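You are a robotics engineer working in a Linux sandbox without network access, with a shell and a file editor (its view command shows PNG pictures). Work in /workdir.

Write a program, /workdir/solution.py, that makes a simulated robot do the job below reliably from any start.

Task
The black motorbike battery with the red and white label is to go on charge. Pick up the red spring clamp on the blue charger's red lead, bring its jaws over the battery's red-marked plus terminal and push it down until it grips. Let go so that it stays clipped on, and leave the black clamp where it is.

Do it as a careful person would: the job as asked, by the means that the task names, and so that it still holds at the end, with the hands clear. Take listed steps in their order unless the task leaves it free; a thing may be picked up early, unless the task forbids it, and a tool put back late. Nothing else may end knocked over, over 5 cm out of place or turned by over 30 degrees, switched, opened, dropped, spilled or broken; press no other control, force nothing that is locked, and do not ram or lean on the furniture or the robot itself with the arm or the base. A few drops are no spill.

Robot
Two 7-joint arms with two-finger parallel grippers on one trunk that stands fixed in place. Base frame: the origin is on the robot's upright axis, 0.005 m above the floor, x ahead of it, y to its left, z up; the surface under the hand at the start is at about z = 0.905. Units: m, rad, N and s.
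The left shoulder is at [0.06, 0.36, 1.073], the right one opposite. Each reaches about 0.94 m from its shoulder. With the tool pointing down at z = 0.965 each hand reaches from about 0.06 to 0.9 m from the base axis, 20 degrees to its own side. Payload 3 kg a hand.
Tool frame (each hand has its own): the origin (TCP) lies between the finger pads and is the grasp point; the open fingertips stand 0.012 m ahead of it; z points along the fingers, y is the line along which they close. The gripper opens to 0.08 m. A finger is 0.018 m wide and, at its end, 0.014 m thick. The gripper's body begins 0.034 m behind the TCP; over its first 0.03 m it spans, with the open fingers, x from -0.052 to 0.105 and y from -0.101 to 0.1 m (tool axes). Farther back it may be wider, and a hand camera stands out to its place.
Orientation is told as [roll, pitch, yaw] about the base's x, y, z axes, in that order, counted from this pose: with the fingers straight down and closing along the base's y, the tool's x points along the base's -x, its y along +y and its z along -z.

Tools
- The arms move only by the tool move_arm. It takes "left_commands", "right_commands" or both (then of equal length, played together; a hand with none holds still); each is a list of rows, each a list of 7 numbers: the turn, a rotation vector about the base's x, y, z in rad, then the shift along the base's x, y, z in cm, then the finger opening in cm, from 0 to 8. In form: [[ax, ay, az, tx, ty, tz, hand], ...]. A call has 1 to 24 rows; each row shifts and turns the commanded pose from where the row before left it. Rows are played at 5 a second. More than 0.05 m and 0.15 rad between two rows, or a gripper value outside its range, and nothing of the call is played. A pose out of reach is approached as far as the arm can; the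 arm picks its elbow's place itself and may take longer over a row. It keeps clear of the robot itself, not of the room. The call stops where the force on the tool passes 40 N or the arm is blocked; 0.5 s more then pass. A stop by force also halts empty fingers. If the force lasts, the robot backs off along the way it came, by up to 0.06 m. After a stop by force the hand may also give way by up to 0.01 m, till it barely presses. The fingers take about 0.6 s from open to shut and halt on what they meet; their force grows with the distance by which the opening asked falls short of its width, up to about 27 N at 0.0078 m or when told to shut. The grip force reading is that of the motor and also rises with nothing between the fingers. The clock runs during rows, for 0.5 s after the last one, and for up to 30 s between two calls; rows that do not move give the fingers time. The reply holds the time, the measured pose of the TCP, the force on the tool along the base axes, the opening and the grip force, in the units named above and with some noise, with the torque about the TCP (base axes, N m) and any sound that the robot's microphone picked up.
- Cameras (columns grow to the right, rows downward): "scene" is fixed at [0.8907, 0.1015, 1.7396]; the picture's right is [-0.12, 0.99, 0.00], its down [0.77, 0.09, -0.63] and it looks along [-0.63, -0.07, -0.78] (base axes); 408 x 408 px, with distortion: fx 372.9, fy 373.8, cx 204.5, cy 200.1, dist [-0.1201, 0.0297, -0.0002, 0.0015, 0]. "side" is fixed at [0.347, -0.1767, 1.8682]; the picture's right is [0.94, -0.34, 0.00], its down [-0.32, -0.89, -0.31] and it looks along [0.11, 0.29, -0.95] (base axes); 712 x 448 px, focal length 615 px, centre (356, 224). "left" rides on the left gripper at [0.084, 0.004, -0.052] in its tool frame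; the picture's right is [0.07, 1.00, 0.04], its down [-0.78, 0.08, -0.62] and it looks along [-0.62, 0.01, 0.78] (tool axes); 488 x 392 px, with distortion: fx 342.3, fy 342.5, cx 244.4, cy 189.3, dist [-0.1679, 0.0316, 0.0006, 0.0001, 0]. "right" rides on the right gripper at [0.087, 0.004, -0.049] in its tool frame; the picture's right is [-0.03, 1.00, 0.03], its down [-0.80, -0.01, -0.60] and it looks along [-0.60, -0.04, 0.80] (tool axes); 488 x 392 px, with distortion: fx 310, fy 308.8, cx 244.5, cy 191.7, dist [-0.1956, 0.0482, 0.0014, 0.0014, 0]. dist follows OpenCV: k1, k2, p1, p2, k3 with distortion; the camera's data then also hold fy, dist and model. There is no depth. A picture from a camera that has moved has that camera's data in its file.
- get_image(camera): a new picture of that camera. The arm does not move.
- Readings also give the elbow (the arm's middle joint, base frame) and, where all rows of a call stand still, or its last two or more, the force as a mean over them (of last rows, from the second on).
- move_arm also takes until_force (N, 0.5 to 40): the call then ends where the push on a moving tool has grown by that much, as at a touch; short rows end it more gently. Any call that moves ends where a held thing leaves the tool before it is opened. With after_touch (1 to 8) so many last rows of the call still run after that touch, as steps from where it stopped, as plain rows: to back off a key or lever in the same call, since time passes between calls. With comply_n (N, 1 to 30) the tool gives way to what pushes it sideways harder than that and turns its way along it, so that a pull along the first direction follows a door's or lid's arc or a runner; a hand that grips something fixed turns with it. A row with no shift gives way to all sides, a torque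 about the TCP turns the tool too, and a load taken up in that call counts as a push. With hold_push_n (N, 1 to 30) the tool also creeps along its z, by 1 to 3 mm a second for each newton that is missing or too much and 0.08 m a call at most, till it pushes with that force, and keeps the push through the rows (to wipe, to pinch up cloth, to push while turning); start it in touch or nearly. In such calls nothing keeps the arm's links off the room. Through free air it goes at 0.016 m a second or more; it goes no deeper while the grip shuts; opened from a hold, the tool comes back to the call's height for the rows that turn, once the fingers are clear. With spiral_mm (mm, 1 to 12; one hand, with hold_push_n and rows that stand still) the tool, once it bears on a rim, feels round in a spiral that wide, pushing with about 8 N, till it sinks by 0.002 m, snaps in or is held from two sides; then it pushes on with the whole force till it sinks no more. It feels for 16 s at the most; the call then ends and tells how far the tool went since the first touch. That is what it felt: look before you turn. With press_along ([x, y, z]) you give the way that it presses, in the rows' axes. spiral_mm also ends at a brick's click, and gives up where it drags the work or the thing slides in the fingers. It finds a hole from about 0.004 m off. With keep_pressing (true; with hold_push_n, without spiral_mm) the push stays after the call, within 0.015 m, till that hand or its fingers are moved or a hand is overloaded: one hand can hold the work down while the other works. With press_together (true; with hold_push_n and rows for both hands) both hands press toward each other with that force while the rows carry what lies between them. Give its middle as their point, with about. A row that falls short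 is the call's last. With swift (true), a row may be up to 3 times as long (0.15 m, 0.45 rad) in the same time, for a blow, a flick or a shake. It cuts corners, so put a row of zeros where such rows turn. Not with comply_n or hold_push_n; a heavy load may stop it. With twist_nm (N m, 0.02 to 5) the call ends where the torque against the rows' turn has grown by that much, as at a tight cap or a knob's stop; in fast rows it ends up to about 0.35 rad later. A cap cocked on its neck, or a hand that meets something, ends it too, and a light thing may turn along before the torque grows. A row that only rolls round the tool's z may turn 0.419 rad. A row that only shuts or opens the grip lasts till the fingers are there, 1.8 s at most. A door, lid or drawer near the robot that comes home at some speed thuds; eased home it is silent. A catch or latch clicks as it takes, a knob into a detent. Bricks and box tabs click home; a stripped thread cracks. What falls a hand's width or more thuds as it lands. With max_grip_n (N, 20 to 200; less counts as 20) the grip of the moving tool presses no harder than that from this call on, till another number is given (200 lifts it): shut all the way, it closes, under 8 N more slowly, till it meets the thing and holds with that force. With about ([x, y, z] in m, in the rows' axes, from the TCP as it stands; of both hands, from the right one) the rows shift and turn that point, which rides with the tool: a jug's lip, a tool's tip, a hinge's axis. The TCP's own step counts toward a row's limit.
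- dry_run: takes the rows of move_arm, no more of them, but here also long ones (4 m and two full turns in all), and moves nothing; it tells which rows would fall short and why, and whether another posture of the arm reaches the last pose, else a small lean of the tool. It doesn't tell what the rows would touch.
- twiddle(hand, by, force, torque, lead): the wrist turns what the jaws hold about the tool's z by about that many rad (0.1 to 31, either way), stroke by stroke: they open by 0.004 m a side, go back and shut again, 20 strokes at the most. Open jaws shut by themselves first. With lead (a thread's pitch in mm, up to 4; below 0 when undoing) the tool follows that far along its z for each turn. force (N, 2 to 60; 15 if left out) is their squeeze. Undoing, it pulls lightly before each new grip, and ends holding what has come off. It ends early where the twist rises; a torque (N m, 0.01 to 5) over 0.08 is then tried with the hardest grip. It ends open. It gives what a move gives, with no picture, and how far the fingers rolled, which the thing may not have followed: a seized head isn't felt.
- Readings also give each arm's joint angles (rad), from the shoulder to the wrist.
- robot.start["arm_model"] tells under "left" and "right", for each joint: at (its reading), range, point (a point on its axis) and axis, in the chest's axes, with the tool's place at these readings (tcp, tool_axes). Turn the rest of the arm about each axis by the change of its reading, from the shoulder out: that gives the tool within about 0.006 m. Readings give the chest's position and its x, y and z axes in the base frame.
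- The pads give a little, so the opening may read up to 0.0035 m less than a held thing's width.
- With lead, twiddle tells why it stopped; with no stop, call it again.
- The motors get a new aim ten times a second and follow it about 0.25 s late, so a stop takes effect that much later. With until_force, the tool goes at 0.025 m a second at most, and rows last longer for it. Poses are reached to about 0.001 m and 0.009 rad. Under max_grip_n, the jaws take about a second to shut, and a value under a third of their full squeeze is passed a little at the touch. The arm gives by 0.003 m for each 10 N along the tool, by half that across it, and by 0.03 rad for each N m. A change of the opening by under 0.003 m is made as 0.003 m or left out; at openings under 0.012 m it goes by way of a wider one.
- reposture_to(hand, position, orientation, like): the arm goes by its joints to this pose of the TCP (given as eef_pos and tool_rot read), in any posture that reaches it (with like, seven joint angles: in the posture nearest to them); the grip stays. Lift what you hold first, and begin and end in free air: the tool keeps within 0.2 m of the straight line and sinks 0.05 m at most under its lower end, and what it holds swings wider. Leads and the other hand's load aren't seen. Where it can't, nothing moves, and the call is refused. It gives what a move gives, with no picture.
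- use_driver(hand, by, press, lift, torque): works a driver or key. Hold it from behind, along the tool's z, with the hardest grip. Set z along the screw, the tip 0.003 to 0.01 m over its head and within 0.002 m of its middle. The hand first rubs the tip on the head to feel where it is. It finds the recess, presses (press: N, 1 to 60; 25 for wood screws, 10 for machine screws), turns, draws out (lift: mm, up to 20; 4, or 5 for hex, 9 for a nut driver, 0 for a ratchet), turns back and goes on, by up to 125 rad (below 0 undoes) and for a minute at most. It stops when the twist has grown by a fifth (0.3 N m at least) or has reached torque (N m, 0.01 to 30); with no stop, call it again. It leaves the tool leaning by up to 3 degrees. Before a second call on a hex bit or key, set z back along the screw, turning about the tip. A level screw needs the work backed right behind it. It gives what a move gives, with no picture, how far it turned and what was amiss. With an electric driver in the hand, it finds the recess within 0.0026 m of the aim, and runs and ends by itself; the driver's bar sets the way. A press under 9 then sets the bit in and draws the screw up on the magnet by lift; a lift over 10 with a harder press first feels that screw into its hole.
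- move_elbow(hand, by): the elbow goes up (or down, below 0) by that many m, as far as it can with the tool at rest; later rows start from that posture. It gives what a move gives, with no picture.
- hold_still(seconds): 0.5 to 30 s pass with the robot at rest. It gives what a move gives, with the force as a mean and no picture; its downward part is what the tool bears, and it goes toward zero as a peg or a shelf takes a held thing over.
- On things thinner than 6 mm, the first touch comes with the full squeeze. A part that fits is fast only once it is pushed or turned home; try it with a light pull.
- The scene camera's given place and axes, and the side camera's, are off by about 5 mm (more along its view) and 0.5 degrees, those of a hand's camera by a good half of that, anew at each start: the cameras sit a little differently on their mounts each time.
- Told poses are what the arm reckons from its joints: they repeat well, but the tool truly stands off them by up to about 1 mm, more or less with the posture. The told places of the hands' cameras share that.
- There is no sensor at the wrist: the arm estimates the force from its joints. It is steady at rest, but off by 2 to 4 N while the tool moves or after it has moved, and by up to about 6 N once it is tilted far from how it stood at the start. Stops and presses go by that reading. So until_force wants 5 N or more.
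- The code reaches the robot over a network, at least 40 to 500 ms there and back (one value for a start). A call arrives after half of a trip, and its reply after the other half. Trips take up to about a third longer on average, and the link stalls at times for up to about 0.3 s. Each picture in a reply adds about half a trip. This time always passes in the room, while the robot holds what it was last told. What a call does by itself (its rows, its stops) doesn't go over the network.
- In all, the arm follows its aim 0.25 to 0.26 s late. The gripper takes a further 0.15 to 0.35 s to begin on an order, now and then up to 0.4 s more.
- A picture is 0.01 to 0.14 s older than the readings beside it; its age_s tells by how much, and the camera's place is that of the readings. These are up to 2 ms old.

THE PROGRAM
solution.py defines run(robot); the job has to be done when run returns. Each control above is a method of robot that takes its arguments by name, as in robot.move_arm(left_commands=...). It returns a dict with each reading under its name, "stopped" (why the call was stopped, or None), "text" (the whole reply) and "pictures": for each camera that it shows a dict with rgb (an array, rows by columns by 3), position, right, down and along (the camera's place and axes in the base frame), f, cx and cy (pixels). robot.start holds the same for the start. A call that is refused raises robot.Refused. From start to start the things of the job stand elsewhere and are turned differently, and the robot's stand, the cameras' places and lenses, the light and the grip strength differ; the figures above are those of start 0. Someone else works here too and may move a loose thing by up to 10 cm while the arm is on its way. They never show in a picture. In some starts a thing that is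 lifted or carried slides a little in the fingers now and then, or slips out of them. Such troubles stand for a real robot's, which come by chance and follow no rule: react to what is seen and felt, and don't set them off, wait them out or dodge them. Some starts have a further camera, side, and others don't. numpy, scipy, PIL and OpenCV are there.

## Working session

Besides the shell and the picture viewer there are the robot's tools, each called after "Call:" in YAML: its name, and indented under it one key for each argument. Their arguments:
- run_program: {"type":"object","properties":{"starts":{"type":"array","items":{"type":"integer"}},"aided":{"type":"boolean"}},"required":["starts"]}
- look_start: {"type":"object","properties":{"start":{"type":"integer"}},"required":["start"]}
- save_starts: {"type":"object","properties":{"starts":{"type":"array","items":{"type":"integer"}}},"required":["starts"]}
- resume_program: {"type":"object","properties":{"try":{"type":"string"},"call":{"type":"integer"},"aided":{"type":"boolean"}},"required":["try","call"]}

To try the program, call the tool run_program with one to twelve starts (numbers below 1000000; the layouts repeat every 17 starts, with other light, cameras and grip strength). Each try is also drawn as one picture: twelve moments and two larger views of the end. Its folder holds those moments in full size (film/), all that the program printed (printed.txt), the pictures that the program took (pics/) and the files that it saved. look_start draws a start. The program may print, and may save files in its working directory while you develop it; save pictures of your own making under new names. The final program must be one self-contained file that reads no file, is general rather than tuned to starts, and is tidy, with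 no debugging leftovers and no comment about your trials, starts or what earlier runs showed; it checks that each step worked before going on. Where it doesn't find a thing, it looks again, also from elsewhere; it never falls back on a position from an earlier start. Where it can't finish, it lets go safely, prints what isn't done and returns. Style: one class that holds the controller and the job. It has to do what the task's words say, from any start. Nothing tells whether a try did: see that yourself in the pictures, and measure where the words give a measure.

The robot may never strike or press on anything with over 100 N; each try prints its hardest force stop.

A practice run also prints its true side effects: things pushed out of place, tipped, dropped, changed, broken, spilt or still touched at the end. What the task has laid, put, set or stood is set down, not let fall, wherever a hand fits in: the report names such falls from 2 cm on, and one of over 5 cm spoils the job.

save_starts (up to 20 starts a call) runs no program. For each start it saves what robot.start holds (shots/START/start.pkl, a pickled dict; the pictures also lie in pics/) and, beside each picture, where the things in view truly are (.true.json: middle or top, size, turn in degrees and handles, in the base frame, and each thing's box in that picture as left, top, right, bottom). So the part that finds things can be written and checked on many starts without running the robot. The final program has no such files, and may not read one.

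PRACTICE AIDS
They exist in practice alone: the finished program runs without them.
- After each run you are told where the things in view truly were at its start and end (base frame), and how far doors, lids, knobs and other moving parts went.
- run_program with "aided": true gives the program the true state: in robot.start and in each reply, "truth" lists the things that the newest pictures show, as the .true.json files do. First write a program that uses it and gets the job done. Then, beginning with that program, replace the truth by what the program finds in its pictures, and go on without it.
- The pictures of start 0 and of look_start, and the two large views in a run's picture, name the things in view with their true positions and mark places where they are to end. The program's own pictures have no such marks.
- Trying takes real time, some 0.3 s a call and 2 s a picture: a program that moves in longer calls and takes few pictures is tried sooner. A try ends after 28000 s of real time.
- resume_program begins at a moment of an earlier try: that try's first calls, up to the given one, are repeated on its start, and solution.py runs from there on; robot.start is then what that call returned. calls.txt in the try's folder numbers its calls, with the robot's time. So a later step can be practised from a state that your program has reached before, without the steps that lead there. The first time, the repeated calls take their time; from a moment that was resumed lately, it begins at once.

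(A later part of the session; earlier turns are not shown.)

Call:
run_program:
  starts: [1,2,3,4,5,7,8,10,12,13,16,35]
  aided: true

```text
start 1: the program ran to its end; ended at 55 s after 38 calls; force stops 0; side effects: none; picture: runs/010_start1/film.png
truly, at the start (base frame, m): motorbike battery middle [0.616, 0.024, 0.978], turned -44.0 degrees; black charging clamp middle [0.669, 0.131, 0.948], turned -97.0 degrees; tail light bulb middle [0.656, 0.25, 0.939], turned -122.0 degrees; fuse middle [0.615, 0.139, 0.918], turned -113.0 degrees; spark test button middle [0.723, 0.306, 0.952], slid to -0.0 (shut 0.0, open 0.005); used spark plug middle [0.646, 0.361, 0.964], turned -97.0 degrees; battery pack middle [0.616, -0.23, 0.945], turned -101.0 degrees; battery pack middle [0.553, -0.349, 0.945], turned -48.0 degrees; red charging clamp middle [0.637, -0.137, 0.948], turned -97.0 degrees; new spark plug middle [0.651, 0.401, 0.964], turned -97.0 degrees; black charging lead middle [0.815, 0.082, 0.92]; spark plug stand middle [0.649, 0.381, 0.935], turned -97.0 degrees; sooty spark plug middle [0.656, 0.44, 0.964], turned -97.0 degrees; plug blast button middle [0.739, 0.435, 0.956], slid to -0.0 (shut 0.0, open 0.005); charger voltage dial middle [0.852, -0.057, 0.976], turned to 0.0 degrees (shut 0.0, open 60.0); battery charger switch middle [0.843, -0.131, 1.009], turned to -0.0 degrees (shut 0.0, open 50.0)
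truly, at the end (base frame, m): motorbike battery middle [0.616, 0.024, 0.978], turned -44.0 degrees; red charging clamp middle [0.656, -0.014, 1.073], turned -97.0 degrees; red charging lead middle [0.791, -0.081, 0.962]; black charging clamp middle [0.669, 0.131, 0.948], turned -97.0 degrees; battery charger switch middle [0.843, -0.131, 1.009], turned to -0.0 degrees (shut 0.0, open 50.0); charger voltage dial middle [0.852, -0.057, 0.976], turned to 0.0 degrees (shut 0.0, open 60.0); fuse middle [0.615, 0.139, 0.918], turned -113.0 degrees; black charging lead middle [0.815, 0.082, 0.92]; battery pack middle [0.616, -0.23, 0.945], turned -101.0 degrees; battery charger middle [0.919, -0.055, 1.013], turned -97.0 degrees; tail light bulb middle [0.656, 0.25, 0.939], turned -122.0 degrees; tester switch middle [0.816, -0.284, 0.986], turned to -0.0 degrees (shut 0.0, open 50.0); spark test button middle [0.723, 0.306, 0.952], slid to -0.0 (shut 0.0, open 0.005); battery pack middle [0.553, -0.349, 0.945], turned -48.0 degrees; used spark plug middle [0.646, 0.361, 0.964], turned -97.0 degrees; fuse middle [0.925, -0.334, 1.239], turned -93.0 degrees
truly, parts that move: spark test button slides from 0 (shut) to 5 (open) mm: -0 at the start, -0 to -0 on the way, -0 at the end; plug blast button slides from 0 (shut) to 5 (open) mm: -0 at the start, -0 to -0 on the way, -0 at the end; charger voltage dial turns from 0 (shut) to 60 (open) degrees: 0 at the start, 0 to 0 on the way, 0 at the end; battery charger switch turns from 0 (shut) to 50 (open) degrees: -0 at the start, -0 to -0 on the way, -0 at the end; tester switch turns from 0 (shut) to 50 (open) degrees: -0 at the start, -0 to -0 on the way, -0 at the end; spanner drawer slides from 0 (shut) to 416 (open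) mm: 0 at the start, 0 to 0 on the way, 0 at the end; 5 a fuses drawer slides from 0 (shut) to 112 (open) mm: 0 at the start, 0 to 0 on the way, 0 at the end; socket drawer slides from 0 (shut) to 416 (open) mm: 0 at the start, 0 to 0 on the way, 0 at the end

start 2: the program ran to its end; ended at 51 s after 38 calls; force stops 0; side effects: none; picture: runs/010_start2/film.png
truly, at the start (base frame, m): motorbike battery middle [0.371, -0.05, 0.967], turned -114.0 degrees; battery pack middle [0.575, -0.312, 0.934], turned -101.0 degrees; battery pack middle [0.578, -0.221, 0.934], turned -100.0 degrees; red charging clamp middle [0.598, -0.128, 0.937], turned -97.0 degrees; black charging clamp middle [0.629, 0.14, 0.937], turned -96.0 degrees; tail light bulb middle [0.576, 0.212, 0.928], turned -96.0 degrees; tester switch middle [0.778, -0.274, 0.975], turned to -0.0 degrees (shut 0.0, open 50.0); fuse middle [0.61, 0.182, 0.907], turned -86.0 degrees; tool pack charger middle [0.667, -0.503, 0.936], turned -96.0 degrees; battery charger switch middle [0.804, -0.121, 0.998], turned to -0.0 degrees (shut 0.0, open 50.0)
truly, at the end (base frame, m): motorbike battery middle [0.371, -0.05, 0.967], turned -114.0 degrees; red charging clamp middle [0.348, -0.1, 1.062], turned -97.0 degrees; red charging lead middle [0.617, -0.125, 0.954]; battery pack middle [0.578, -0.221, 0.934], turned -100.0 degrees; battery pack middle [0.575, -0.312, 0.934], turned -101.0 degrees; sooty spark plug middle [0.613, 0.449, 0.953], turned -96.0 degrees; black charging clamp middle [0.629, 0.14, 0.937], turned -96.0 degrees; new spark plug middle [0.609, 0.409, 0.953], turned -96.0 degrees; spanner drawer middle [0.399, -0.322, 0.77], slid to 0.0 (shut 0.0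, open 0.416); tail light bulb middle [0.576, 0.212, 0.928], turned -96.0 degrees; used spark plug middle [0.604, 0.37, 0.953], turned -96.0 degrees
truly, parts that move: tester switch turns from 0 (shut) to 50 (open) degrees: -0 at the start, -0 to -0 on the way, -0 at the end; battery charger switch turns from 0 (shut) to 50 (open) degrees: -0 at the start, -0 to -0 on the way, -0 at the end; charger voltage dial turns from 0 (shut) to 60 (open) degrees: 0 at the start, 0 to 0 on the way, 0 at the end; spanner drawer slides from 0 (shut) to 416 (open) mm: 0 at the start, 0 to 0 on the way, 0 at the end; socket drawer slides from 0 (shut) to 416 (open) mm: 0 at the start, 0 to 0 on the way, 0 at the end

start 3: the program ran to its end; ended at 47 s after 38 calls; force stops 0; side effects: none; picture: runs/010_start3/film.png
truly, at the start (base frame, m): motorbike battery middle [0.434, -0.035, 0.973], turned 1.0 degrees; M6 x 20 bolt middle [0.925, 0.236, 1.21], turned -98.0 degrees; open parts bin middle [0.93, 0.191, 1.226], turned -89.0 degrees; open parts bin middle [0.927, 0.343, 1.226], turned -89.0 degrees; M6 x 20 bolt middle [0.934, 0.195, 1.21], turned -68.0 degrees; M6 x 20 bolt middle [0.928, 0.159, 1.21], turned -97.0 degrees; black charging clamp middle [0.567, 0.199, 0.943], turned -89.0 degrees; M6 x 20 bolt middle [0.966, 0.237, 1.21], turned -110.0 degrees; spark test button middle [0.596, 0.38, 0.947], slid to -0.0 (shut 0.0, open 0.005); battery pack middle [0.538, -0.291, 0.94], turned -73.0 degrees; ring terminal middle [0.933, 0.084, 1.208], turned -82.0 degrees; battery pack middle [0.565, -0.166, 0.94], turned -93.0 degrees; 5 a fuses drawer middle [0.934, -0.233, 1.247], slid to 0.0 (shut 0.0, open 0.112); tail light bulb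 middle [0.478, 0.3, 0.934], turned -145.0 degrees; tester switch middle [0.77, -0.191, 0.981], turned to -0.0 degrees (shut 0.0, open 50.0); black charging lead middle [0.718, 0.17, 0.915]
truly, at the end (base frame, m): motorbike battery middle [0.434, -0.035, 0.973], turned 1.0 degrees; red charging clamp middle [0.489, -0.034, 1.068], turned -89.0 degrees; battery pack middle [0.565, -0.166, 0.94], turned -93.0 degrees; red charging lead middle [0.677, -0.038, 0.954]; black charging clamp middle [0.567, 0.199, 0.943], turned -89.0 degrees; battery charger switch middle [0.776, -0.036, 1.004], turned to -0.0 degrees (shut 0.0, open 50.0); battery pack middle [0.538, -0.291, 0.94], turned -73.0 degrees; charger voltage dial middle [0.775, 0.039, 0.971], turned to 0.0 degrees (shut 0.0, open 60.0); sooty spark plug middle [0.511, 0.503, 0.959], turned -89.0 degrees; tester switch middle [0.77, -0.191, 0.981], turned to -0.0 degrees (shut 0.0, open 50.0); new spark plug middle [0.512, 0.463, 0.959], turned -89.0 degrees; used spark plug middle [0.513, 0.423, 0.959], turned -89.0 degrees; fuse middle [0.525, 0.264, 0.913], turned -69.0 degrees; plug blast button middle [0.593, 0.51, 0.951], slid to -0.0 (shut 0.0, open 0.005); black charging lead middle [0.718, 0.17, 0.915]; spark plug stand middle [0.512, 0.443, 0.93], turned -89.0 degrees
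truly, parts that move: spark test button slides from 0 (shut) to 5 (open) mm: -0 at the start, -0 to -0 on the way, -0 at the end; 5 a fuses drawer slides from 0 (shut) to 112 (open) mm: 0 at the start, 0 to 0 on the way, 0 at the end; tester switch turns from 0 (shut) to 50 (open) degrees: -0 at the start, -0 to -0 on the way, -0 at the end; plug blast button slides from 0 (shut) to 5 (open) mm: -0 at the start, -0 to -0 on the way, -0 at the end; battery charger switch turns from 0 (shut) to 50 (open) degrees: -0 at the start, -0 to -0 on the way, -0 at the end; charger voltage dial turns from 0 (shut) to 60 (open) degrees: 0 at the start, 0 to 0 on the way, 0 at the end

start 4: the program ran to its end; ended at 59 s after 38 calls; force stops 0; side effects: none; picture: runs/010_start4/film.png
truly, at the start (base frame, m): motorbike battery middle [0.455, -0.012, 0.966], turned -144.0 degrees; battery pack middle [0.556, -0.309, 0.933], turned -129.0 degrees; tail light bulb middle [0.614, 0.219, 0.928], turned -95.0 degrees; battery pack middle [0.628, -0.213, 0.933], turned -99.0 degrees; black charging clamp middle [0.669, 0.15, 0.937], turned -95.0 degrees; fuse middle [0.613, 0.175, 0.907], turned -50.0 degrees; red charging clamp middle [0.646, -0.119, 0.937], turned -95.0 degrees; used spark plug middle [0.638, 0.378, 0.953], turned -95.0 degrees; spark test button middle [0.716, 0.326, 0.94], slid to -0.0 (shut 0.0, open 0.005); new spark plug middle [0.641, 0.418, 0.953], turned -95.0 degrees; spark plug stand middle [0.639, 0.398, 0.923], turned -95.0 degrees
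truly, at the end (base frame, m): motorbike battery middle [0.455, -0.012, 0.966], turned -144.0 degrees; red charging clamp middle [0.411, -0.045, 1.061], turned -95.0 degrees; red charging lead middle [0.675, -0.087, 0.952]; battery pack middle [0.628, -0.213, 0.933], turned -99.0 degrees; battery pack middle [0.556, -0.309, 0.933], turned -129.0 degrees; fuse middle [0.613, 0.175, 0.907], turned -50.0 degrees; black charging clamp middle [0.669, 0.15, 0.937], turned -95.0 degrees; tail light bulb middle [0.614, 0.219, 0.928], turned -95.0 degrees; socket middle [0.498, 0.751, 0.919], turned -95.0 degrees; sooty spark plug middle [0.644, 0.458, 0.953], turned -95.0 degrees; new spark plug middle [0.641, 0.418, 0.953], turned -95.0 degrees
truly, parts that move: spark test button slides from 0 (shut) to 5 (open) mm: -0 at the start, -0 to -0 on the way, -0 at the end; battery charger switch turns from 0 (shut) to 50 (open) degrees: -0 at the start, -0 to -0 on the way, -0 at the end; tester switch turns from 0 (shut) to 50 (open) degrees: -0 at the start, -0 to -0 on the way, -0 at the end; charger voltage dial turns from 0 (shut) to 60 (open) degrees: 0 at the start, 0 to 0 on the way, 0 at the end; spanner drawer slides from 0 (shut) to 416 (open) mm: 0 at the start, 0 to 0 on the way, 0 at the end; 5 a fuses drawer slides from 0 (shut) to 112 (open) mm: 0 at the start, 0 to 0 on the way, 0 at the end; socket drawer slides from 0 (shut) to 416 (open) mm: 0 at the start, 0 to 0 on the way, 0 at the end

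start 5: the program ran to its end; ended at 58 s after 38 calls; force stops 0; side effects: none; picture: runs/010_start5/film.png
truly, at the start (base frame, m): motorbike battery middle [0.455, 0.086, 0.973], turned 151.0 degrees; black charging clamp middle [0.607, 0.2, 0.944], turned -90.0 degrees; spark test button middle [0.64, 0.38, 0.947], slid to -0.0 (shut 0.0, open 0.005); tail light bulb middle [0.482, 0.289, 0.935], turned -143.0 degrees; fuse middle [0.583, 0.26, 0.914], turned -101.0 degrees; used spark plug middle [0.558, 0.425, 0.96], turned -90.0 degrees; battery pack middle [0.585, -0.255, 0.94], turned -84.0 degrees; battery pack middle [0.595, -0.165, 0.94], turned -94.0 degrees; new spark plug middle [0.558, 0.465, 0.96], turned -90.0 degrees; spark plug stand middle [0.558, 0.445, 0.93], turned -90.0 degrees; black charging lead middle [0.757, 0.167, 0.915]; red charging clamp middle [0.606, -0.07, 0.944], turned -90.0 degrees; sooty spark plug middle [0.558, 0.505, 0.96], turned -90.0 degrees; plug blast button middle [0.641, 0.51, 0.951], slid to -0.0 (shut 0.0, open 0.005); tester switch middle [0.8, -0.196, 0.982], turned to -0.0 degrees (shut 0.0, open 50.0); charger voltage dial middle [0.81, 0.034, 0.971], turned to 0.0 degrees (shut 0.0, open 60.0)
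truly, at the end (base frame, m): motorbike battery middle [0.455, 0.086, 0.973], turned 151.0 degrees; red charging clamp middle [0.406, 0.113, 1.068], turned -90.0 degrees; tail light bulb middle [0.482, 0.289, 0.935], turned -143.0 degrees; black charging clamp middle [0.607, 0.2, 0.944], turned -90.0 degrees; red charging lead middle [0.656, 0.027, 0.956]; fuse middle [0.583, 0.26, 0.914], turned -101.0 degrees; sooty spark plug middle [0.558, 0.505, 0.96], turned -90.0 degrees; new spark plug middle [0.558, 0.465, 0.96], turned -90.0 degrees; used spark plug middle [0.558, 0.425, 0.96], turned -90.0 degrees; battery pack middle [0.595, -0.165, 0.94], turned -94.0 degrees; spark test button middle [0.64, 0.38, 0.947], slid to -0.0 (shut 0.0, open 0.005); spark plug stand middle [0.558, 0.445, 0.93], turned -90.0 degrees; socket drawer middle [0.43, 0.281, 0.776], slid to 0.0 (shut 0.0, open 0.416); plug blast button middle [0.641, 0.51, 0.951], slid to -0.0 (shut 0.0, open 0.005); black charging lead middle [0.757, 0.167, 0.915]; charger voltage dial middle [0.81, 0.034, 0.971], turned to 0.0 degrees (shut 0.0, open 60.0)
truly, parts that move: spark test button slides from 0 (shut) to 5 (open) mm: -0 at the start, -0 to -0 on the way, -0 at the end; plug blast button slides from 0 (shut) to 5 (open) mm: -0 at the start, -0 to -0 on the way, -0 at the end; tester switch turns from 0 (shut) to 50 (open) degrees: -0 at the start, -0 to -0 on the way, -0 at the end; charger voltage dial turns from 0 (shut) to 60 (open) degrees: 0 at the start, 0 to 0 on the way, 0 at the end; battery charger switch turns from 0 (shut) to 50 (open) degrees: -0 at the start, -0 to -0 on the way, -0 at the end; spanner drawer slides from 0 (shut) to 416 (open) mm: 0 at the start, 0 to 0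 on the way, 0 at the end; socket drawer slides from 0 (shut) to 416 (open) mm: 0 at the start, 0 to 0 on the way, 0 at the end

start 7: the program ran to its end; ended at 48 s after 38 calls; force stops 0; side effects: none; picture: runs/010_start7/film.png
truly, at the start (base frame, m): motorbike battery middle [0.401, 0.073, 0.975], turned -169.0 degrees; battery pack middle [0.58, -0.164, 0.942], turned -92.0 degrees; red charging clamp middle [0.586, -0.069, 0.945], turned -88.0 degrees; used spark plug middle [0.515, 0.423, 0.961], turned -88.0 degrees; tail light bulb middle [0.444, 0.282, 0.936], turned -94.0 degrees; spark test button middle [0.599, 0.382, 0.949], slid to -0.0 (shut 0.0, open 0.005); black charging clamp middle [0.575, 0.201, 0.945], turned -87.0 degrees; battery pack middle [0.574, -0.255, 0.942], turned -82.0 degrees; new spark plug middle [0.513, 0.463, 0.961], turned -88.0 degrees; fuse middle [0.551, 0.3, 0.915], turned -131.0 degrees; spark plug stand middle [0.514, 0.443, 0.932], turned -88.0 degrees; sooty spark plug middle [0.511, 0.503, 0.961], turned -88.0 degrees; plug blast button middle [0.594, 0.512, 0.953], slid to -0.0 (shut 0.0, open 0.005); open parts bin middle [0.93, 0.352, 1.228], turned -88.0 degrees; battery charger switch middle [0.788, -0.03, 1.005], turned to -0.0 degrees (shut 0.0, open 50.0); tester switch middle [0.786, -0.185, 0.983], turned to -0.0 degrees (shut 0.0, open 50.0)
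truly, at the end (base frame, m): motorbike battery middle [0.401, 0.073, 0.975], turned -169.0 degrees; red charging clamp middle [0.347, 0.062, 1.07], turned -88.0 degrees; tail light bulb middle [0.444, 0.282, 0.936], turned -94.0 degrees; red charging lead middle [0.617, 0.011, 0.961]; black charging clamp middle [0.575, 0.201, 0.945], turned -87.0 degrees; sooty spark plug middle [0.511, 0.503, 0.961], turned -88.0 degrees; new spark plug middle [0.513, 0.463, 0.961], turned -88.0 degrees; used spark plug middle [0.515, 0.423, 0.961], turned -88.0 degrees; plug blast button middle [0.594, 0.512, 0.953], slid to -0.0 (shut 0.0, open 0.005); battery pack middle [0.58, -0.164, 0.942], turned -92.0 degrees; fuse middle [0.551, 0.3, 0.915], turned -131.0 degrees; spark plug stand middle [0.514, 0.443, 0.932], turned -88.0 degrees; socket drawer middle [0.395, 0.273, 0.777], slid to 0.0 (shut 0.0, open 0.416); spark test button middle [0.599, 0.382, 0.949], slid to -0.0 (shut 0.0, open 0.005); battery pack middle [0.574, -0.255, 0.942], turned -82.0 degrees
truly, parts that move: spark test button slides from 0 (shut) to 5 (open) mm: -0 at the start, -0 to -0 on the way, -0 at the end; plug blast button slides from 0 (shut) to 5 (open) mm: -0 at the start, -0 to -0 on the way, -0 at the end; battery charger switch turns from 0 (shut) to 50 (open) degrees: -0 at the start, -0 to -0 on the way, -0 at the end; tester switch turns from 0 (shut) to 50 (open) degrees: -0 at the start, -0 to -0 on the way, -0 at the end; charger voltage dial turns from 0 (shut) to 60 (open) degrees: 0 at the start, 0 to 0 on the way, 0 at the end; spanner drawer slides from 0 (shut) to 416 (open) mm: 0 at the start, 0 to 0 on the way, 0 at the end; socket drawer slides from 0 (shut) to 416 (open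) mm: 0 at the start, 0 to 0 on the way, 0 at the end

start 8: the program ran to its end; ended at 43 s after 38 calls; force stops 0; side effects: none; picture: runs/010_start8/film.png
truly, at the start (base frame, m): motorbike battery middle [0.499, 0.114, 0.964], turned -99.0 degrees; tail light bulb middle [0.557, 0.238, 0.925], turned -116.0 degrees; used spark plug middle [0.575, 0.415, 0.95], turned -84.0 degrees; battery pack middle [0.673, -0.168, 0.931], turned -88.0 degrees; black charging clamp middle [0.647, 0.196, 0.934], turned -84.0 degrees; battery pack middle [0.672, -0.258, 0.931], turned -78.0 degrees; new spark plug middle [0.571, 0.455, 0.95], turned -84.0 degrees; spark test button middle [0.661, 0.379, 0.938], slid to -0.0 (shut 0.0, open 0.005); fuse middle [0.595, 0.212, 0.904], turned -106.0 degrees; red charging clamp middle [0.673, -0.072, 0.934], turned -84.0 degrees; spark plug stand middle [0.573, 0.435, 0.921], turned -84.0 degrees; sooty spark plug middle [0.567, 0.495, 0.95], turned -84.0 degrees; plug blast button middle [0.649, 0.508, 0.942], slid to -0.0 (shut 0.0, open 0.005)
truly, at the end (base frame, m): motorbike battery middle [0.499, 0.114, 0.964], turned -99.0 degrees; red charging clamp middle [0.491, 0.059, 1.059], turned -84.0 degrees; tail light bulb middle [0.557, 0.238, 0.925], turned -116.0 degrees; black charging clamp middle [0.647, 0.196, 0.934], turned -84.0 degrees; fuse middle [0.595, 0.212, 0.904], turned -106.0 degrees; red charging lead middle [0.729, 0.017, 0.946]; battery pack middle [0.673, -0.168, 0.931], turned -88.0 degrees; sooty spark plug middle [0.567, 0.495, 0.95], turned -84.0 degrees; new spark plug middle [0.571, 0.455, 0.95], turned -84.0 degrees; socket middle [0.37, 0.757, 0.917],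 turned -84.0 degrees; black charging lead middle [0.8, 0.179, 0.906]; used spark plug middle [0.575, 0.415, 0.95], turned -84.0 degrees; spark test button middle [0.661, 0.379, 0.938], slid to -0.0 (shut 0.0, open 0.005); charger voltage dial middle [0.866, 0.052, 0.962], turned to 0.0 degrees (shut 0.0, open 60.0); battery charger switch middle [0.873, -0.022, 0.995], turned to -0.0 degrees (shut 0.0, open 50.0); battery pack middle [0.672, -0.258, 0.931], turned -78.0 degrees
truly, parts that move: spark test button slides from 0 (shut) to 5 (open) mm: -0 at the start, -0 to -0 on the way, -0 at the end; plug blast button slides from 0 (shut) to 5 (open) mm: -0 at the start, -0 to -0 on the way, -0 at the end; battery charger switch turns from 0 (shut) to 50 (open) degrees: -0 at the start, -0 to -0 on the way, -0 at the end; tester switch turns from 0 (shut) to 50 (open) degrees: -0 at the start, -0 to -0 on the way, -0 at the end; charger voltage dial turns from 0 (shut) to 60 (open) degrees: 0 at the start, 0 to 0 on the way, 0 at the end; spanner drawer slides from 0 (shut) to 416 (open) mm: 0 at the start, 0 to 0 on the way, 0 at the end; socket drawer slides from 0 (shut) to 416 (open) mm: 0 at the start, 0 to 0 on the way, 0 at the end

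start 10: the program ran to its end; ended at 53 s after 38 calls; force stops 0; side effects: none; picture: runs/010_start10/film.png
truly, at the start (base frame, m): motorbike battery middle [0.414, 0.134, 0.97], turned -40.0 degrees; battery pack middle [0.639, -0.159, 0.937], turned -91.0 degrees; red charging clamp middle [0.644, -0.063, 0.941], turned -87.0 degrees; battery pack middle [0.633, -0.249, 0.937], turned -81.0 degrees; used spark plug middle [0.57, 0.429, 0.957], turned -87.0 degrees; tail light bulb middle [0.577, 0.254, 0.932], turned -76.0 degrees; new spark plug middle [0.568, 0.469, 0.957], turned -87.0 degrees; spark test button middle [0.654, 0.388, 0.944], slid to -0.0 (shut 0.0, open 0.005); spark plug stand middle [0.569, 0.449, 0.927], turned -87.0 degrees; sooty spark plug middle [0.566, 0.509, 0.957], turned -87.0 degrees; black charging clamp middle [0.631, 0.206, 0.941], turned -87.0 degrees; fuse middle [0.627, 0.304, 0.911], turned -68.0 degrees; plug blast button middle [0.648, 0.518, 0.948], slid to -0.0 (shut 0.0, open 0.005); tester switch middle [0.845, -0.179, 0.979], turned to -0.0 degrees (shut 0.0, open 50.0); battery charger switch middle [0.846, -0.024, 1.001], turned to -0.0 degrees (shut 0.0, open 50.0)
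truly, at the end (base frame, m): motorbike battery middle [0.414, 0.134, 0.97], turned -40.0 degrees; red charging clamp middle [0.456, 0.098, 1.065], turned -87.0 degrees; tail light bulb middle [0.577, 0.254, 0.932], turned -76.0 degrees; black charging clamp middle [0.631, 0.206, 0.941], turned -87.0 degrees; red charging lead middle [0.699, 0.033, 0.952]; fuse middle [0.627, 0.304, 0.911], turned -68.0 degrees; sooty spark plug middle [0.566, 0.509, 0.957], turned -87.0 degrees; battery pack middle [0.639, -0.159, 0.937], turned -91.0 degrees; new spark plug middle [0.568, 0.469, 0.957], turned -87.0 degrees; used spark plug middle [0.57, 0.429, 0.957], turned -87.0 degrees; spark test button middle [0.654, 0.388, 0.944], slid to -0.0 (shut 0.0, open 0.005); socket middle [0.383, 0.78, 0.923], turned -87.0 degrees; black charging lead middle [0.782, 0.182, 0.912]; spark plug stand middle [0.569, 0.449, 0.927], turned -87.0 degrees; socket drawer middle [0.45, 0.278, 0.773], slid to 0.0 (shut 0.0, open 0.416); plug blast button middle [0.648, 0.518, 0.948], slid to -0.0 (shut 0.0, open 0.005)
truly, parts that move: spark test button slides from 0 (shut) to 5 (open) mm: -0 at the start, -0 to -0 on the way, -0 at the end; plug blast button slides from 0 (shut) to 5 (open) mm: -0 at the start, -0 to -0 on the way, -0 at the end; tester switch turns from 0 (shut) to 50 (open) degrees: -0 at the start, -0 to -0 on the way, -0 at the end; battery charger switch turns from 0 (shut) to 50 (open) degrees: -0 at the start, -0 to -0 on the way, -0 at the end; charger voltage dial turns from 0 (shut) to 60 (open) degrees: 0 at the start, 0 to 0 on the way, 0 at the end; spanner drawer slides from 0 (shut) to 416 (open) mm: 0 at the start, 0 to 0 on the way, 0 at the end; socket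 drawer slides from 0 (shut) to 416 (open) mm: 0 at the start, 0 to 0 on the way, 0 at the end

start 12: the program ran to its end; ended at 50 s after 38 calls; force stops 0; side effects: none; picture: runs/010_start12/film.png
truly, at the start (base frame, m): motorbike battery middle [0.415, 0.022, 0.966], turned 58.0 degrees; battery pack middle [0.56, -0.308, 0.933], turned -85.0 degrees; fuse middle [0.906, -0.3, 1.226], turned -91.0 degrees; fuse middle [0.906, -0.273, 1.226], turned -88.0 degrees; fuse middle [0.909, -0.244, 1.226], turned -92.0 degrees; battery pack middle [0.589, -0.197, 0.933], turned -96.0 degrees; black charging clamp middle [0.609, 0.168, 0.936], turned -92.0 degrees; tester switch middle [0.793, -0.232, 0.974], turned to -0.0 degrees (shut 0.0, open 50.0); red charging clamp middle [0.602, -0.102, 0.936], turned -92.0 degrees; tail light bulb middle [0.51, 0.26, 0.927], turned -71.0 degrees; 5 a fuses drawer middle [0.955, -0.282, 1.24], slid to 0.0 (shut 0.0, open 0.112); fuse middle [0.571, 0.258, 0.906], turned -40.0 degrees; tool pack charger middle [0.702, -0.47, 0.935], turned -92.0 degrees; spark test button middle [0.647, 0.347, 0.94], slid to -0.0 (shut 0.0, open 0.005); open parts bin middle [0.971, 0.142, 1.219], turned -92.0 degrees; battery charger switch middle [0.806, -0.078, 0.997], turned to -0.0 degrees (shut 0.0, open 50.0)
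truly, at the end (base frame, m): motorbike battery middle [0.415, 0.022, 0.966], turned 58.0 degrees; red charging clamp middle [0.444, 0.068, 1.061], turned -92.0 degrees; black charging clamp middle [0.609, 0.168, 0.936], turned -92.0 degrees; tail light bulb middle [0.51, 0.26, 0.927], turned -71.0 degrees; red charging lead middle [0.673, -0.013, 0.948]; fuse middle [0.571, 0.258, 0.906], turned -40.0 degrees; battery pack middle [0.589, -0.197, 0.933], turned -96.0 degrees; sooty spark plug middle [0.568, 0.474, 0.952], turned -92.0 degrees; black charging lead middle [0.759, 0.132, 0.907]; spark test button middle [0.647, 0.347, 0.94], slid to -0.0 (shut 0.0, open 0.005); used spark plug middle [0.566, 0.394, 0.952], turned -92.0 degrees; new spark plug middle [0.567, 0.434, 0.952], turned -92.0 degrees; socket middle [0.406, 0.759, 0.919], turned -92.0 degrees; charger voltage dial middle [0.809, -0.003, 0.964], turned to 0.0 degrees (shut 0.0, open 60.0); battery charger switch middle [0.806, -0.078, 0.997], turned to -0.0 degrees (shut 0.0, open 50.0); socket drawer middle [0.435, 0.253, 0.769], slid to 0.0 (shut 0.0, open 0.416)
truly, parts that move: tester switch turns from 0 (shut) to 50 (open) degrees: -0 at the start, -0 to -0 on the way, -0 at the end; 5 a fuses drawer slides from 0 (shut) to 112 (open) mm: 0 at the start, 0 to 0 on the way, 0 at the end; spark test button slides from 0 (shut) to 5 (open) mm: -0 at the start, -0 to -0 on the way, -0 at the end; battery charger switch turns from 0 (shut) to 50 (open) degrees: -0 at the start, -0 to -0 on the way, -0 at the end; plug blast button slides from 0 (shut) to 5 (open) mm: -0 at the start, -0 to -0 on the way, -0 at the end; charger voltage dial turns from 0 (shut) to 60 (open) degrees: 0 at the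 start, 0 to 0 on the way, 0 at the end; spanner drawer slides from 0 (shut) to 416 (open) mm: 0 at the start, 0 to 0 on the way, 0 at the end; socket drawer slides from 0 (shut) to 416 (open) mm: 0 at the start, 0 to 0 on the way, 0 at the end

start 13: the program ran to its end; ended at 54 s after 38 calls; force stops 0; side effects: none; picture: runs/010_start13/film.png
truly, at the start (base frame, m): motorbike battery middle [0.442, -0.002, 0.971], turned 118.0 degrees; battery pack middle [0.598, -0.257, 0.938], turned -89.0 degrees; tail light bulb middle [0.585, 0.274, 0.932], turned -89.0 degrees; battery pack middle [0.639, -0.156, 0.938], turned -93.0 degrees; black charging clamp middle [0.645, 0.209, 0.941], turned -89.0 degrees; fuse middle [0.579, 0.22, 0.911], turned -45.0 degrees; red charging clamp middle [0.648, -0.061, 0.941], turned -90.0 degrees; used spark plug middle [0.593, 0.434, 0.957], turned -89.0 degrees; tool pack charger middle [0.761, -0.424, 0.94], turned -89.0 degrees; spark test button middle [0.676, 0.39, 0.945], slid to -0.0 (shut 0.0, open 0.005); tester switch middle [0.844, -0.184, 0.979], turned to -0.0 degrees (shut 0.0, open 50.0); new spark plug middle [0.593, 0.474, 0.957], turned -89.0 degrees; spark plug stand middle [0.593, 0.454, 0.928], turned -89.0 degrees; bit case middle [0.494, -0.703, 1.051], turned -89.0 degrees; spanner drawer middle [0.473, -0.277, 0.774], slid to 0.0 (shut 0.0, open 0.416); sooty spark plug middle [0.592, 0.514, 0.957], turned -89.0 degrees
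truly, at the end (base frame, m): motorbike battery middle [0.442, -0.002, 0.971], turned 118.0 degrees; red charging clamp middle [0.416, 0.047, 1.066], turned -90.0 degrees; red charging lead middle [0.68, -0.001, 0.953]; fuse middle [0.579, 0.22, 0.911], turned -45.0 degrees; black charging clamp middle [0.645, 0.209, 0.941], turned -89.0 degrees; tail light bulb middle [0.585, 0.274, 0.932], turned -89.0 degrees; battery pack middle [0.639, -0.156, 0.938], turned -93.0 degrees; sooty spark plug middle [0.592, 0.514, 0.957], turned -89.0 degrees; new spark plug middle [0.593, 0.474, 0.957], turned -89.0 degrees; used spark plug middle [0.593, 0.434, 0.957], turned -89.0 degrees; battery pack middle [0.598, -0.257, 0.938], turned -89.0 degrees; socket middle [0.42, 0.792, 0.924], turned -89.0 degrees; spark plug stand middle [0.593, 0.454, 0.928], turned -89.0 degrees; plug blast button middle [0.675, 0.52, 0.949], slid to -0.0 (shut 0.0, open 0.005); socket drawer middle [0.468, 0.288, 0.774], slid to 0.0 (shut 0.0, open 0.416)
truly, parts that move: spark test button slides from 0 (shut) to 5 (open) mm: -0 at the start, -0 to -0 on the way, -0 at the end; tester switch turns from 0 (shut) to 50 (open) degrees: -0 at the start, -0 to -0 on the way, -0 at the end; spanner drawer slides from 0 (shut) to 416 (open) mm: 0 at the start, 0 to 0 on the way, 0 at the end; plug blast button slides from 0 (shut) to 5 (open) mm: -0 at the start, -0 to -0 on the way, -0 at the end; battery charger switch turns from 0 (shut) to 50 (open) degrees: -0 at the start, -0 to -0 on the way, -0 at the end; charger voltage dial turns from 0 (shut) to 60 (open) degrees: 0 at the start, 0 to 0 on the way, 0 at the end; socket drawer slides from 0 (shut) to 416 (open) mm: 0 at the start, 0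 to 0 on the way, 0 at the end

start 16: the program ran to its end; ended at 45 s after 38 calls; force stops 0; side effects: none; picture: runs/010_start16/film.png
truly, at the start (base frame, m): motorbike battery middle [0.533, 0.16, 0.972], turned -97.0 degrees; battery pack middle [0.625, -0.145, 0.939], turned -93.0 degrees; red charging clamp middle [0.634, -0.049, 0.942], turned -89.0 degrees; battery pack middle [0.633, -0.238, 0.939], turned -88.0 degrees; used spark plug middle [0.577, 0.445, 0.958], turned -89.0 degrees; tail light bulb middle [0.581, 0.276, 0.933], turned -80.0 degrees; new spark plug middle [0.576, 0.485, 0.958], turned -89.0 degrees; spark test button middle [0.66, 0.401, 0.946], slid to -0.0 (shut 0.0, open 0.005); spark plug stand middle [0.577, 0.465, 0.929], turned -89.0 degrees; sooty spark plug middle [0.576, 0.525, 0.958], turned -89.0 degrees; black charging clamp middle [0.63, 0.221, 0.942], turned -89.0 degrees; fuse middle [0.614, 0.318, 0.912], turned -71.0 degrees; battery charger switch middle [0.837, -0.016, 1.003], turned to -0.0 degrees (shut 0.0, open 50.0); tester switch middle [0.831, -0.172, 0.98], turned to -0.0 degrees (shut 0.0, open 50.0); red charging lead middle [0.784, -0.034, 0.914]; plug blast button middle [0.658, 0.531, 0.95], slid to -0.0 (shut 0.0, open 0.005)
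truly, at the end (base frame, m): motorbike battery middle [0.533, 0.16, 0.972], turned -97.0 degrees; red charging clamp middle [0.526, 0.105, 1.067], turned -89.0 degrees; black charging clamp middle [0.63, 0.221, 0.942], turned -89.0 degrees; tail light bulb middle [0.581, 0.276, 0.933], turned -80.0 degrees; red charging lead middle [0.73, 0.04, 0.954]; fuse middle [0.614, 0.318, 0.912], turned -71.0 degrees; battery pack middle [0.625, -0.145, 0.939], turned -93.0 degrees; black charging lead middle [0.781, 0.191, 0.913]; charger voltage dial middle [0.836, 0.059, 0.97], turned to 0.0 degrees (shut 0.0, open 60.0); battery charger switch middle [0.837, -0.016, 1.003], turned to -0.0 degrees (shut 0.0, open 50.0); sooty spark plug middle [0.576, 0.525, 0.958], turned -89.0 degrees; spark test button middle [0.66, 0.401, 0.946], slid to -0.0 (shut 0.0, open 0.005); new spark plug middle [0.576, 0.485, 0.958], turned -89.0 degrees; used spark plug middle [0.577, 0.445, 0.958], turned -89.0 degrees; spark plug stand middle [0.577, 0.465, 0.929], turned -89.0 degrees; battery pack middle [0.633, -0.238, 0.939], turned -88.0 degrees
truly, parts that move: spark test button slides from 0 (shut) to 5 (open) mm: -0 at the start, -0 to -0 on the way, -0 at the end; battery charger switch turns from 0 (shut) to 50 (open) degrees: -0 at the start, -0 to -0 on the way, -0 at the end; tester switch turns from 0 (shut) to 50 (open) degrees: -0 at the start, -0 to -0 on the way, -0 at the end; plug blast button slides from 0 (shut) to 5 (open) mm: -0 at the start, -0 to -0 on the way, -0 at the end; charger voltage dial turns from 0 (shut) to 60 (open) degrees: 0 at the start, 0 to 0 on the way, 0 at the end; spanner drawer slides from 0 (shut) to 416 (open) mm: 0 at the start, 0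 to 0 on the way, 0 at the end

start 35: the program ran to its end; ended at 64 s after 38 calls; force stops 0; side effects: none; picture: runs/010_start35/film.png
truly, at the start (base frame, m): motorbike battery middle [0.616, 0.024, 0.974], turned -44.0 degrees; tail light bulb middle [0.656, 0.25, 0.935], turned -122.0 degrees; black charging clamp middle [0.669, 0.131, 0.944], turned -97.0 degrees; fuse middle [0.615, 0.139, 0.914], turned -113.0 degrees; battery pack middle [0.553, -0.349, 0.941], turned -48.0 degrees; used spark plug middle [0.646, 0.361, 0.96], turned -97.0 degrees; battery pack middle [0.616, -0.23, 0.941], turned -101.0 degrees; tester switch middle [0.816, -0.284, 0.982], turned to -0.0 degrees (shut 0.0, open 50.0); spark test button middle [0.723, 0.306, 0.948], slid to -0.0 (shut 0.0, open 0.005); new spark plug middle [0.651, 0.401, 0.96], turned -97.0 degrees; spark plug stand middle [0.649, 0.381, 0.931], turned -97.0 degrees; red charging clamp middle [0.637, -0.137, 0.944], turned -97.0 degrees; sooty spark plug middle [0.656, 0.44, 0.96], turned -97.0 degrees; tool pack charger middle [0.703, -0.512, 0.943], turned -97.0 degrees; battery charger switch middle [0.843, -0.131, 1.005], turned to -0.0 degrees (shut 0.0, open 50.0); plug blast button middle [0.739, 0.435, 0.952], slid to -0.0 (shut 0.0, open 0.005)
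truly, at the end (base frame, m): motorbike battery middle [0.616, 0.024, 0.974], turned -44.0 degrees; red charging clamp middle [0.656, -0.014, 1.069], turned -97.0 degrees; red charging lead middle [0.791, -0.081, 0.958]; black charging clamp middle [0.669, 0.131, 0.944], turned -97.0 degrees; battery charger switch middle [0.843, -0.131, 1.005], turned to -0.0 degrees (shut 0.0, open 50.0); charger voltage dial middle [0.852, -0.057, 0.972], turned to 0.0 degrees (shut 0.0, open 60.0); fuse middle [0.615, 0.139, 0.914], turned -113.0 degrees; black charging lead middle [0.815, 0.082, 0.916]; battery pack middle [0.616, -0.23, 0.941], turned -101.0 degrees; battery charger middle [0.919, -0.055, 1.009], turned -97.0 degrees; tail light bulb middle [0.656, 0.25, 0.935], turned -122.0 degrees; tester switch middle [0.816, -0.284, 0.982], turned to -0.0 degrees (shut 0.0, open 50.0); open parts bin middle [1.009, -0.078, 1.227], turned -97.0 degrees; spark test button middle [0.723, 0.306, 0.948], slid to -0.0 (shut 0.0, open 0.005); open parts bin middle [1.027, 0.072, 1.227], turned -97.0 degrees; battery pack middle [0.553, -0.349, 0.941], turned -48.0 degrees
truly, parts that move: tester switch turns from 0 (shut) to 50 (open) degrees: -0 at the start, -0 to -0 on the way, -0 at the end; spark test button slides from 0 (shut) to 5 (open) mm: -0 at the start, -0 to -0 on the way, -0 at the end; battery charger switch turns from 0 (shut) to 50 (open) degrees: -0 at the start, -0 to -0 on the way, -0 at the end; plug blast button slides from 0 (shut) to 5 (open) mm: -0 at the start, -0 to -0 on the way, -0 at the end; charger voltage dial turns from 0 (shut) to 60 (open) degrees: 0 at the start, 0 to 0 on the way, 0 at the end; spanner drawer slides from 0 (shut) to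 416 (open) mm: 0 at the start, 0 to 0 on the way, 0 at the end; socket drawer slides from 0 (shut) to 416 (open) mm: 0 at the start, 0 to 0 on the way, 0 at the end
```

```bash
cd /workdir; for d in $(ls -d runs/* | tail -12); do echo "== $d"; awk '/^t /{k=$3$4$5$6; if(k!=p||$11>2)print; p=k; next} /^pull|changed by as much/{next} {print}' $d/out.txt | sed 's/np.float64//g' | cut -c1-330; done
```

```text
== runs/010_start1
t 11.9 [0.616, 0.024, 0.978] -44.0 [0.637, -0.137, 0.948] -97.0 0 gap 0.0799 0.1
((0.3), 1, 0, (0.02026322697948487), (0.6562008358289274))
post [ 0.6556 -0.0142  1.085 ] [0.6558, -0.0146, 1.0862]
snap [1.5, 1.2, 1.8]
== runs/010_start10
t 10.9 [0.414, 0.134, 0.97] -40.0 [0.644, -0.063, 0.941] -87.0 0 gap 0.0799 0.0
((0.0), 1, 0, (0.03178359176578053), (0.6186721023559315))
post [0.4561 0.0986 1.077 ] [0.4565, 0.0988, 1.0796]
snap [1.3, 2.3, 1.0]
== runs/010_start12
t 11.2 [0.415, 0.022, 0.966] 58.0 [0.602, -0.102, 0.936] -92.0 0 gap 0.08 0.0
((0.3), 1, 0, (0.030100000000000134), (0.566826703407536))
post [0.4441 0.0686 1.073 ] [0.4446, 0.0697, 1.0748]
snap [-1.5, -3.0, 1.3]
== runs/010_start13
t 11.2 [0.442, -0.002, 0.971] 118.0 [0.648, -0.061, 0.941] -90.0 0 gap 0.0799 0.0
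((0.3), 1, 0, (0.02635278376822768), (0.6231719606314391))
post [0.4162 0.0466 1.078 ] [0.4164, 0.0465, 1.0792]
snap [-2.6, -0.3, -0.3]
== runs/010_start16
t 9.0 [0.533, 0.16, 0.972] -97.0 [0.634, -0.049, 0.942] -89.0 0 gap 0.0799 0.1
((0.3), 1, 0, (0.03195023120050836), (0.6265204711658124))
post [0.5263 0.1054 1.079 ] [0.5262, 0.1046, 1.0808]
snap [-2.3, -2.3, 1.1]
== runs/010_start2
t 11.3 [0.371, -0.05, 0.967] -114.0 [0.598, -0.128, 0.937] -97.0 0 gap 0.08 0.0
((0.0), 1, 0, (0.029088268338804193), (0.5544263745289136))
post [ 0.3486 -0.1002  1.074 ] [0.3489, -0.1, 1.0759]
snap [-1.1, -1.9, 2.7]
== runs/010_start3
t 10.3 [0.434, -0.035, 0.973] 1.0 [0.573, -0.07, 0.943] -89.0 0 gap 0.08 0.0
((111.87066605139842), 0, 0.26, (-0.0048099436228686565), (0.6104929662545345))
post [ 0.489 -0.034  1.08 ] [0.4892, -0.0337, 1.0822]
snap [-0.3, 0.0, 1.0]
== runs/010_start35
t 13.9 [0.616, 0.024, 0.974] -44.0 [0.637, -0.137, 0.944] -97.0 0 gap 0.0801 0.1
((0.3), 1, 0, (0.02026322697948487), (0.654607652396216))
post [ 0.6556 -0.0142  1.081 ] [0.6557, -0.0142, 1.0831]
snap [-0.3, -0.3, -0.4]
== runs/010_start4
t 13.7 [0.455, -0.012, 0.966] -144.0 [0.646, -0.119, 0.937] -95.0 0 gap 0.08 0.1
((0.3), 1, 0, (0.03148768816895703), (0.5971881965977557))
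post [ 0.4105 -0.0443  1.073 ] [0.4111, -0.0444, 1.0755]
snap [-4.8, -0.5, 2.6]
== runs/010_start5
t 12.5 [0.455, 0.086, 0.973] 151.0 [0.606, -0.07, 0.944] -90.0 0 gap 0.0801 0.0
((0.3), 1, 0, (0.031330705377448746), (0.5860570922163009))
post [0.4069 0.1127 1.08  ] [0.4071, 0.1135, 1.0824]
snap [1.1, 0.1, 1.8]
== runs/010_start7
t 9.4 [0.401, 0.073, 0.975] -169.0 [0.586, -0.069, 0.945] -88.0 0 gap 0.08 0.1
((0.3), 1, 0, (0.028666104889231894), (0.5717035070904419))
post [0.347  0.0625 1.082 ] [0.3472, 0.0628, 1.0834]
snap [0.5, 1.4, 2.0]
== runs/010_start8
t 7.9 [0.499, 0.114, 0.964] -99.0 [0.673, -0.072, 0.934] -84.0 0 gap 0.0799 0.1
((0.0), 1, 0, (0.0293), (0.6366142045266923))
post [0.4904 0.0597 1.071 ] [0.4908, 0.0599, 1.072]
snap [1.2, 1.2, 3.5]
```

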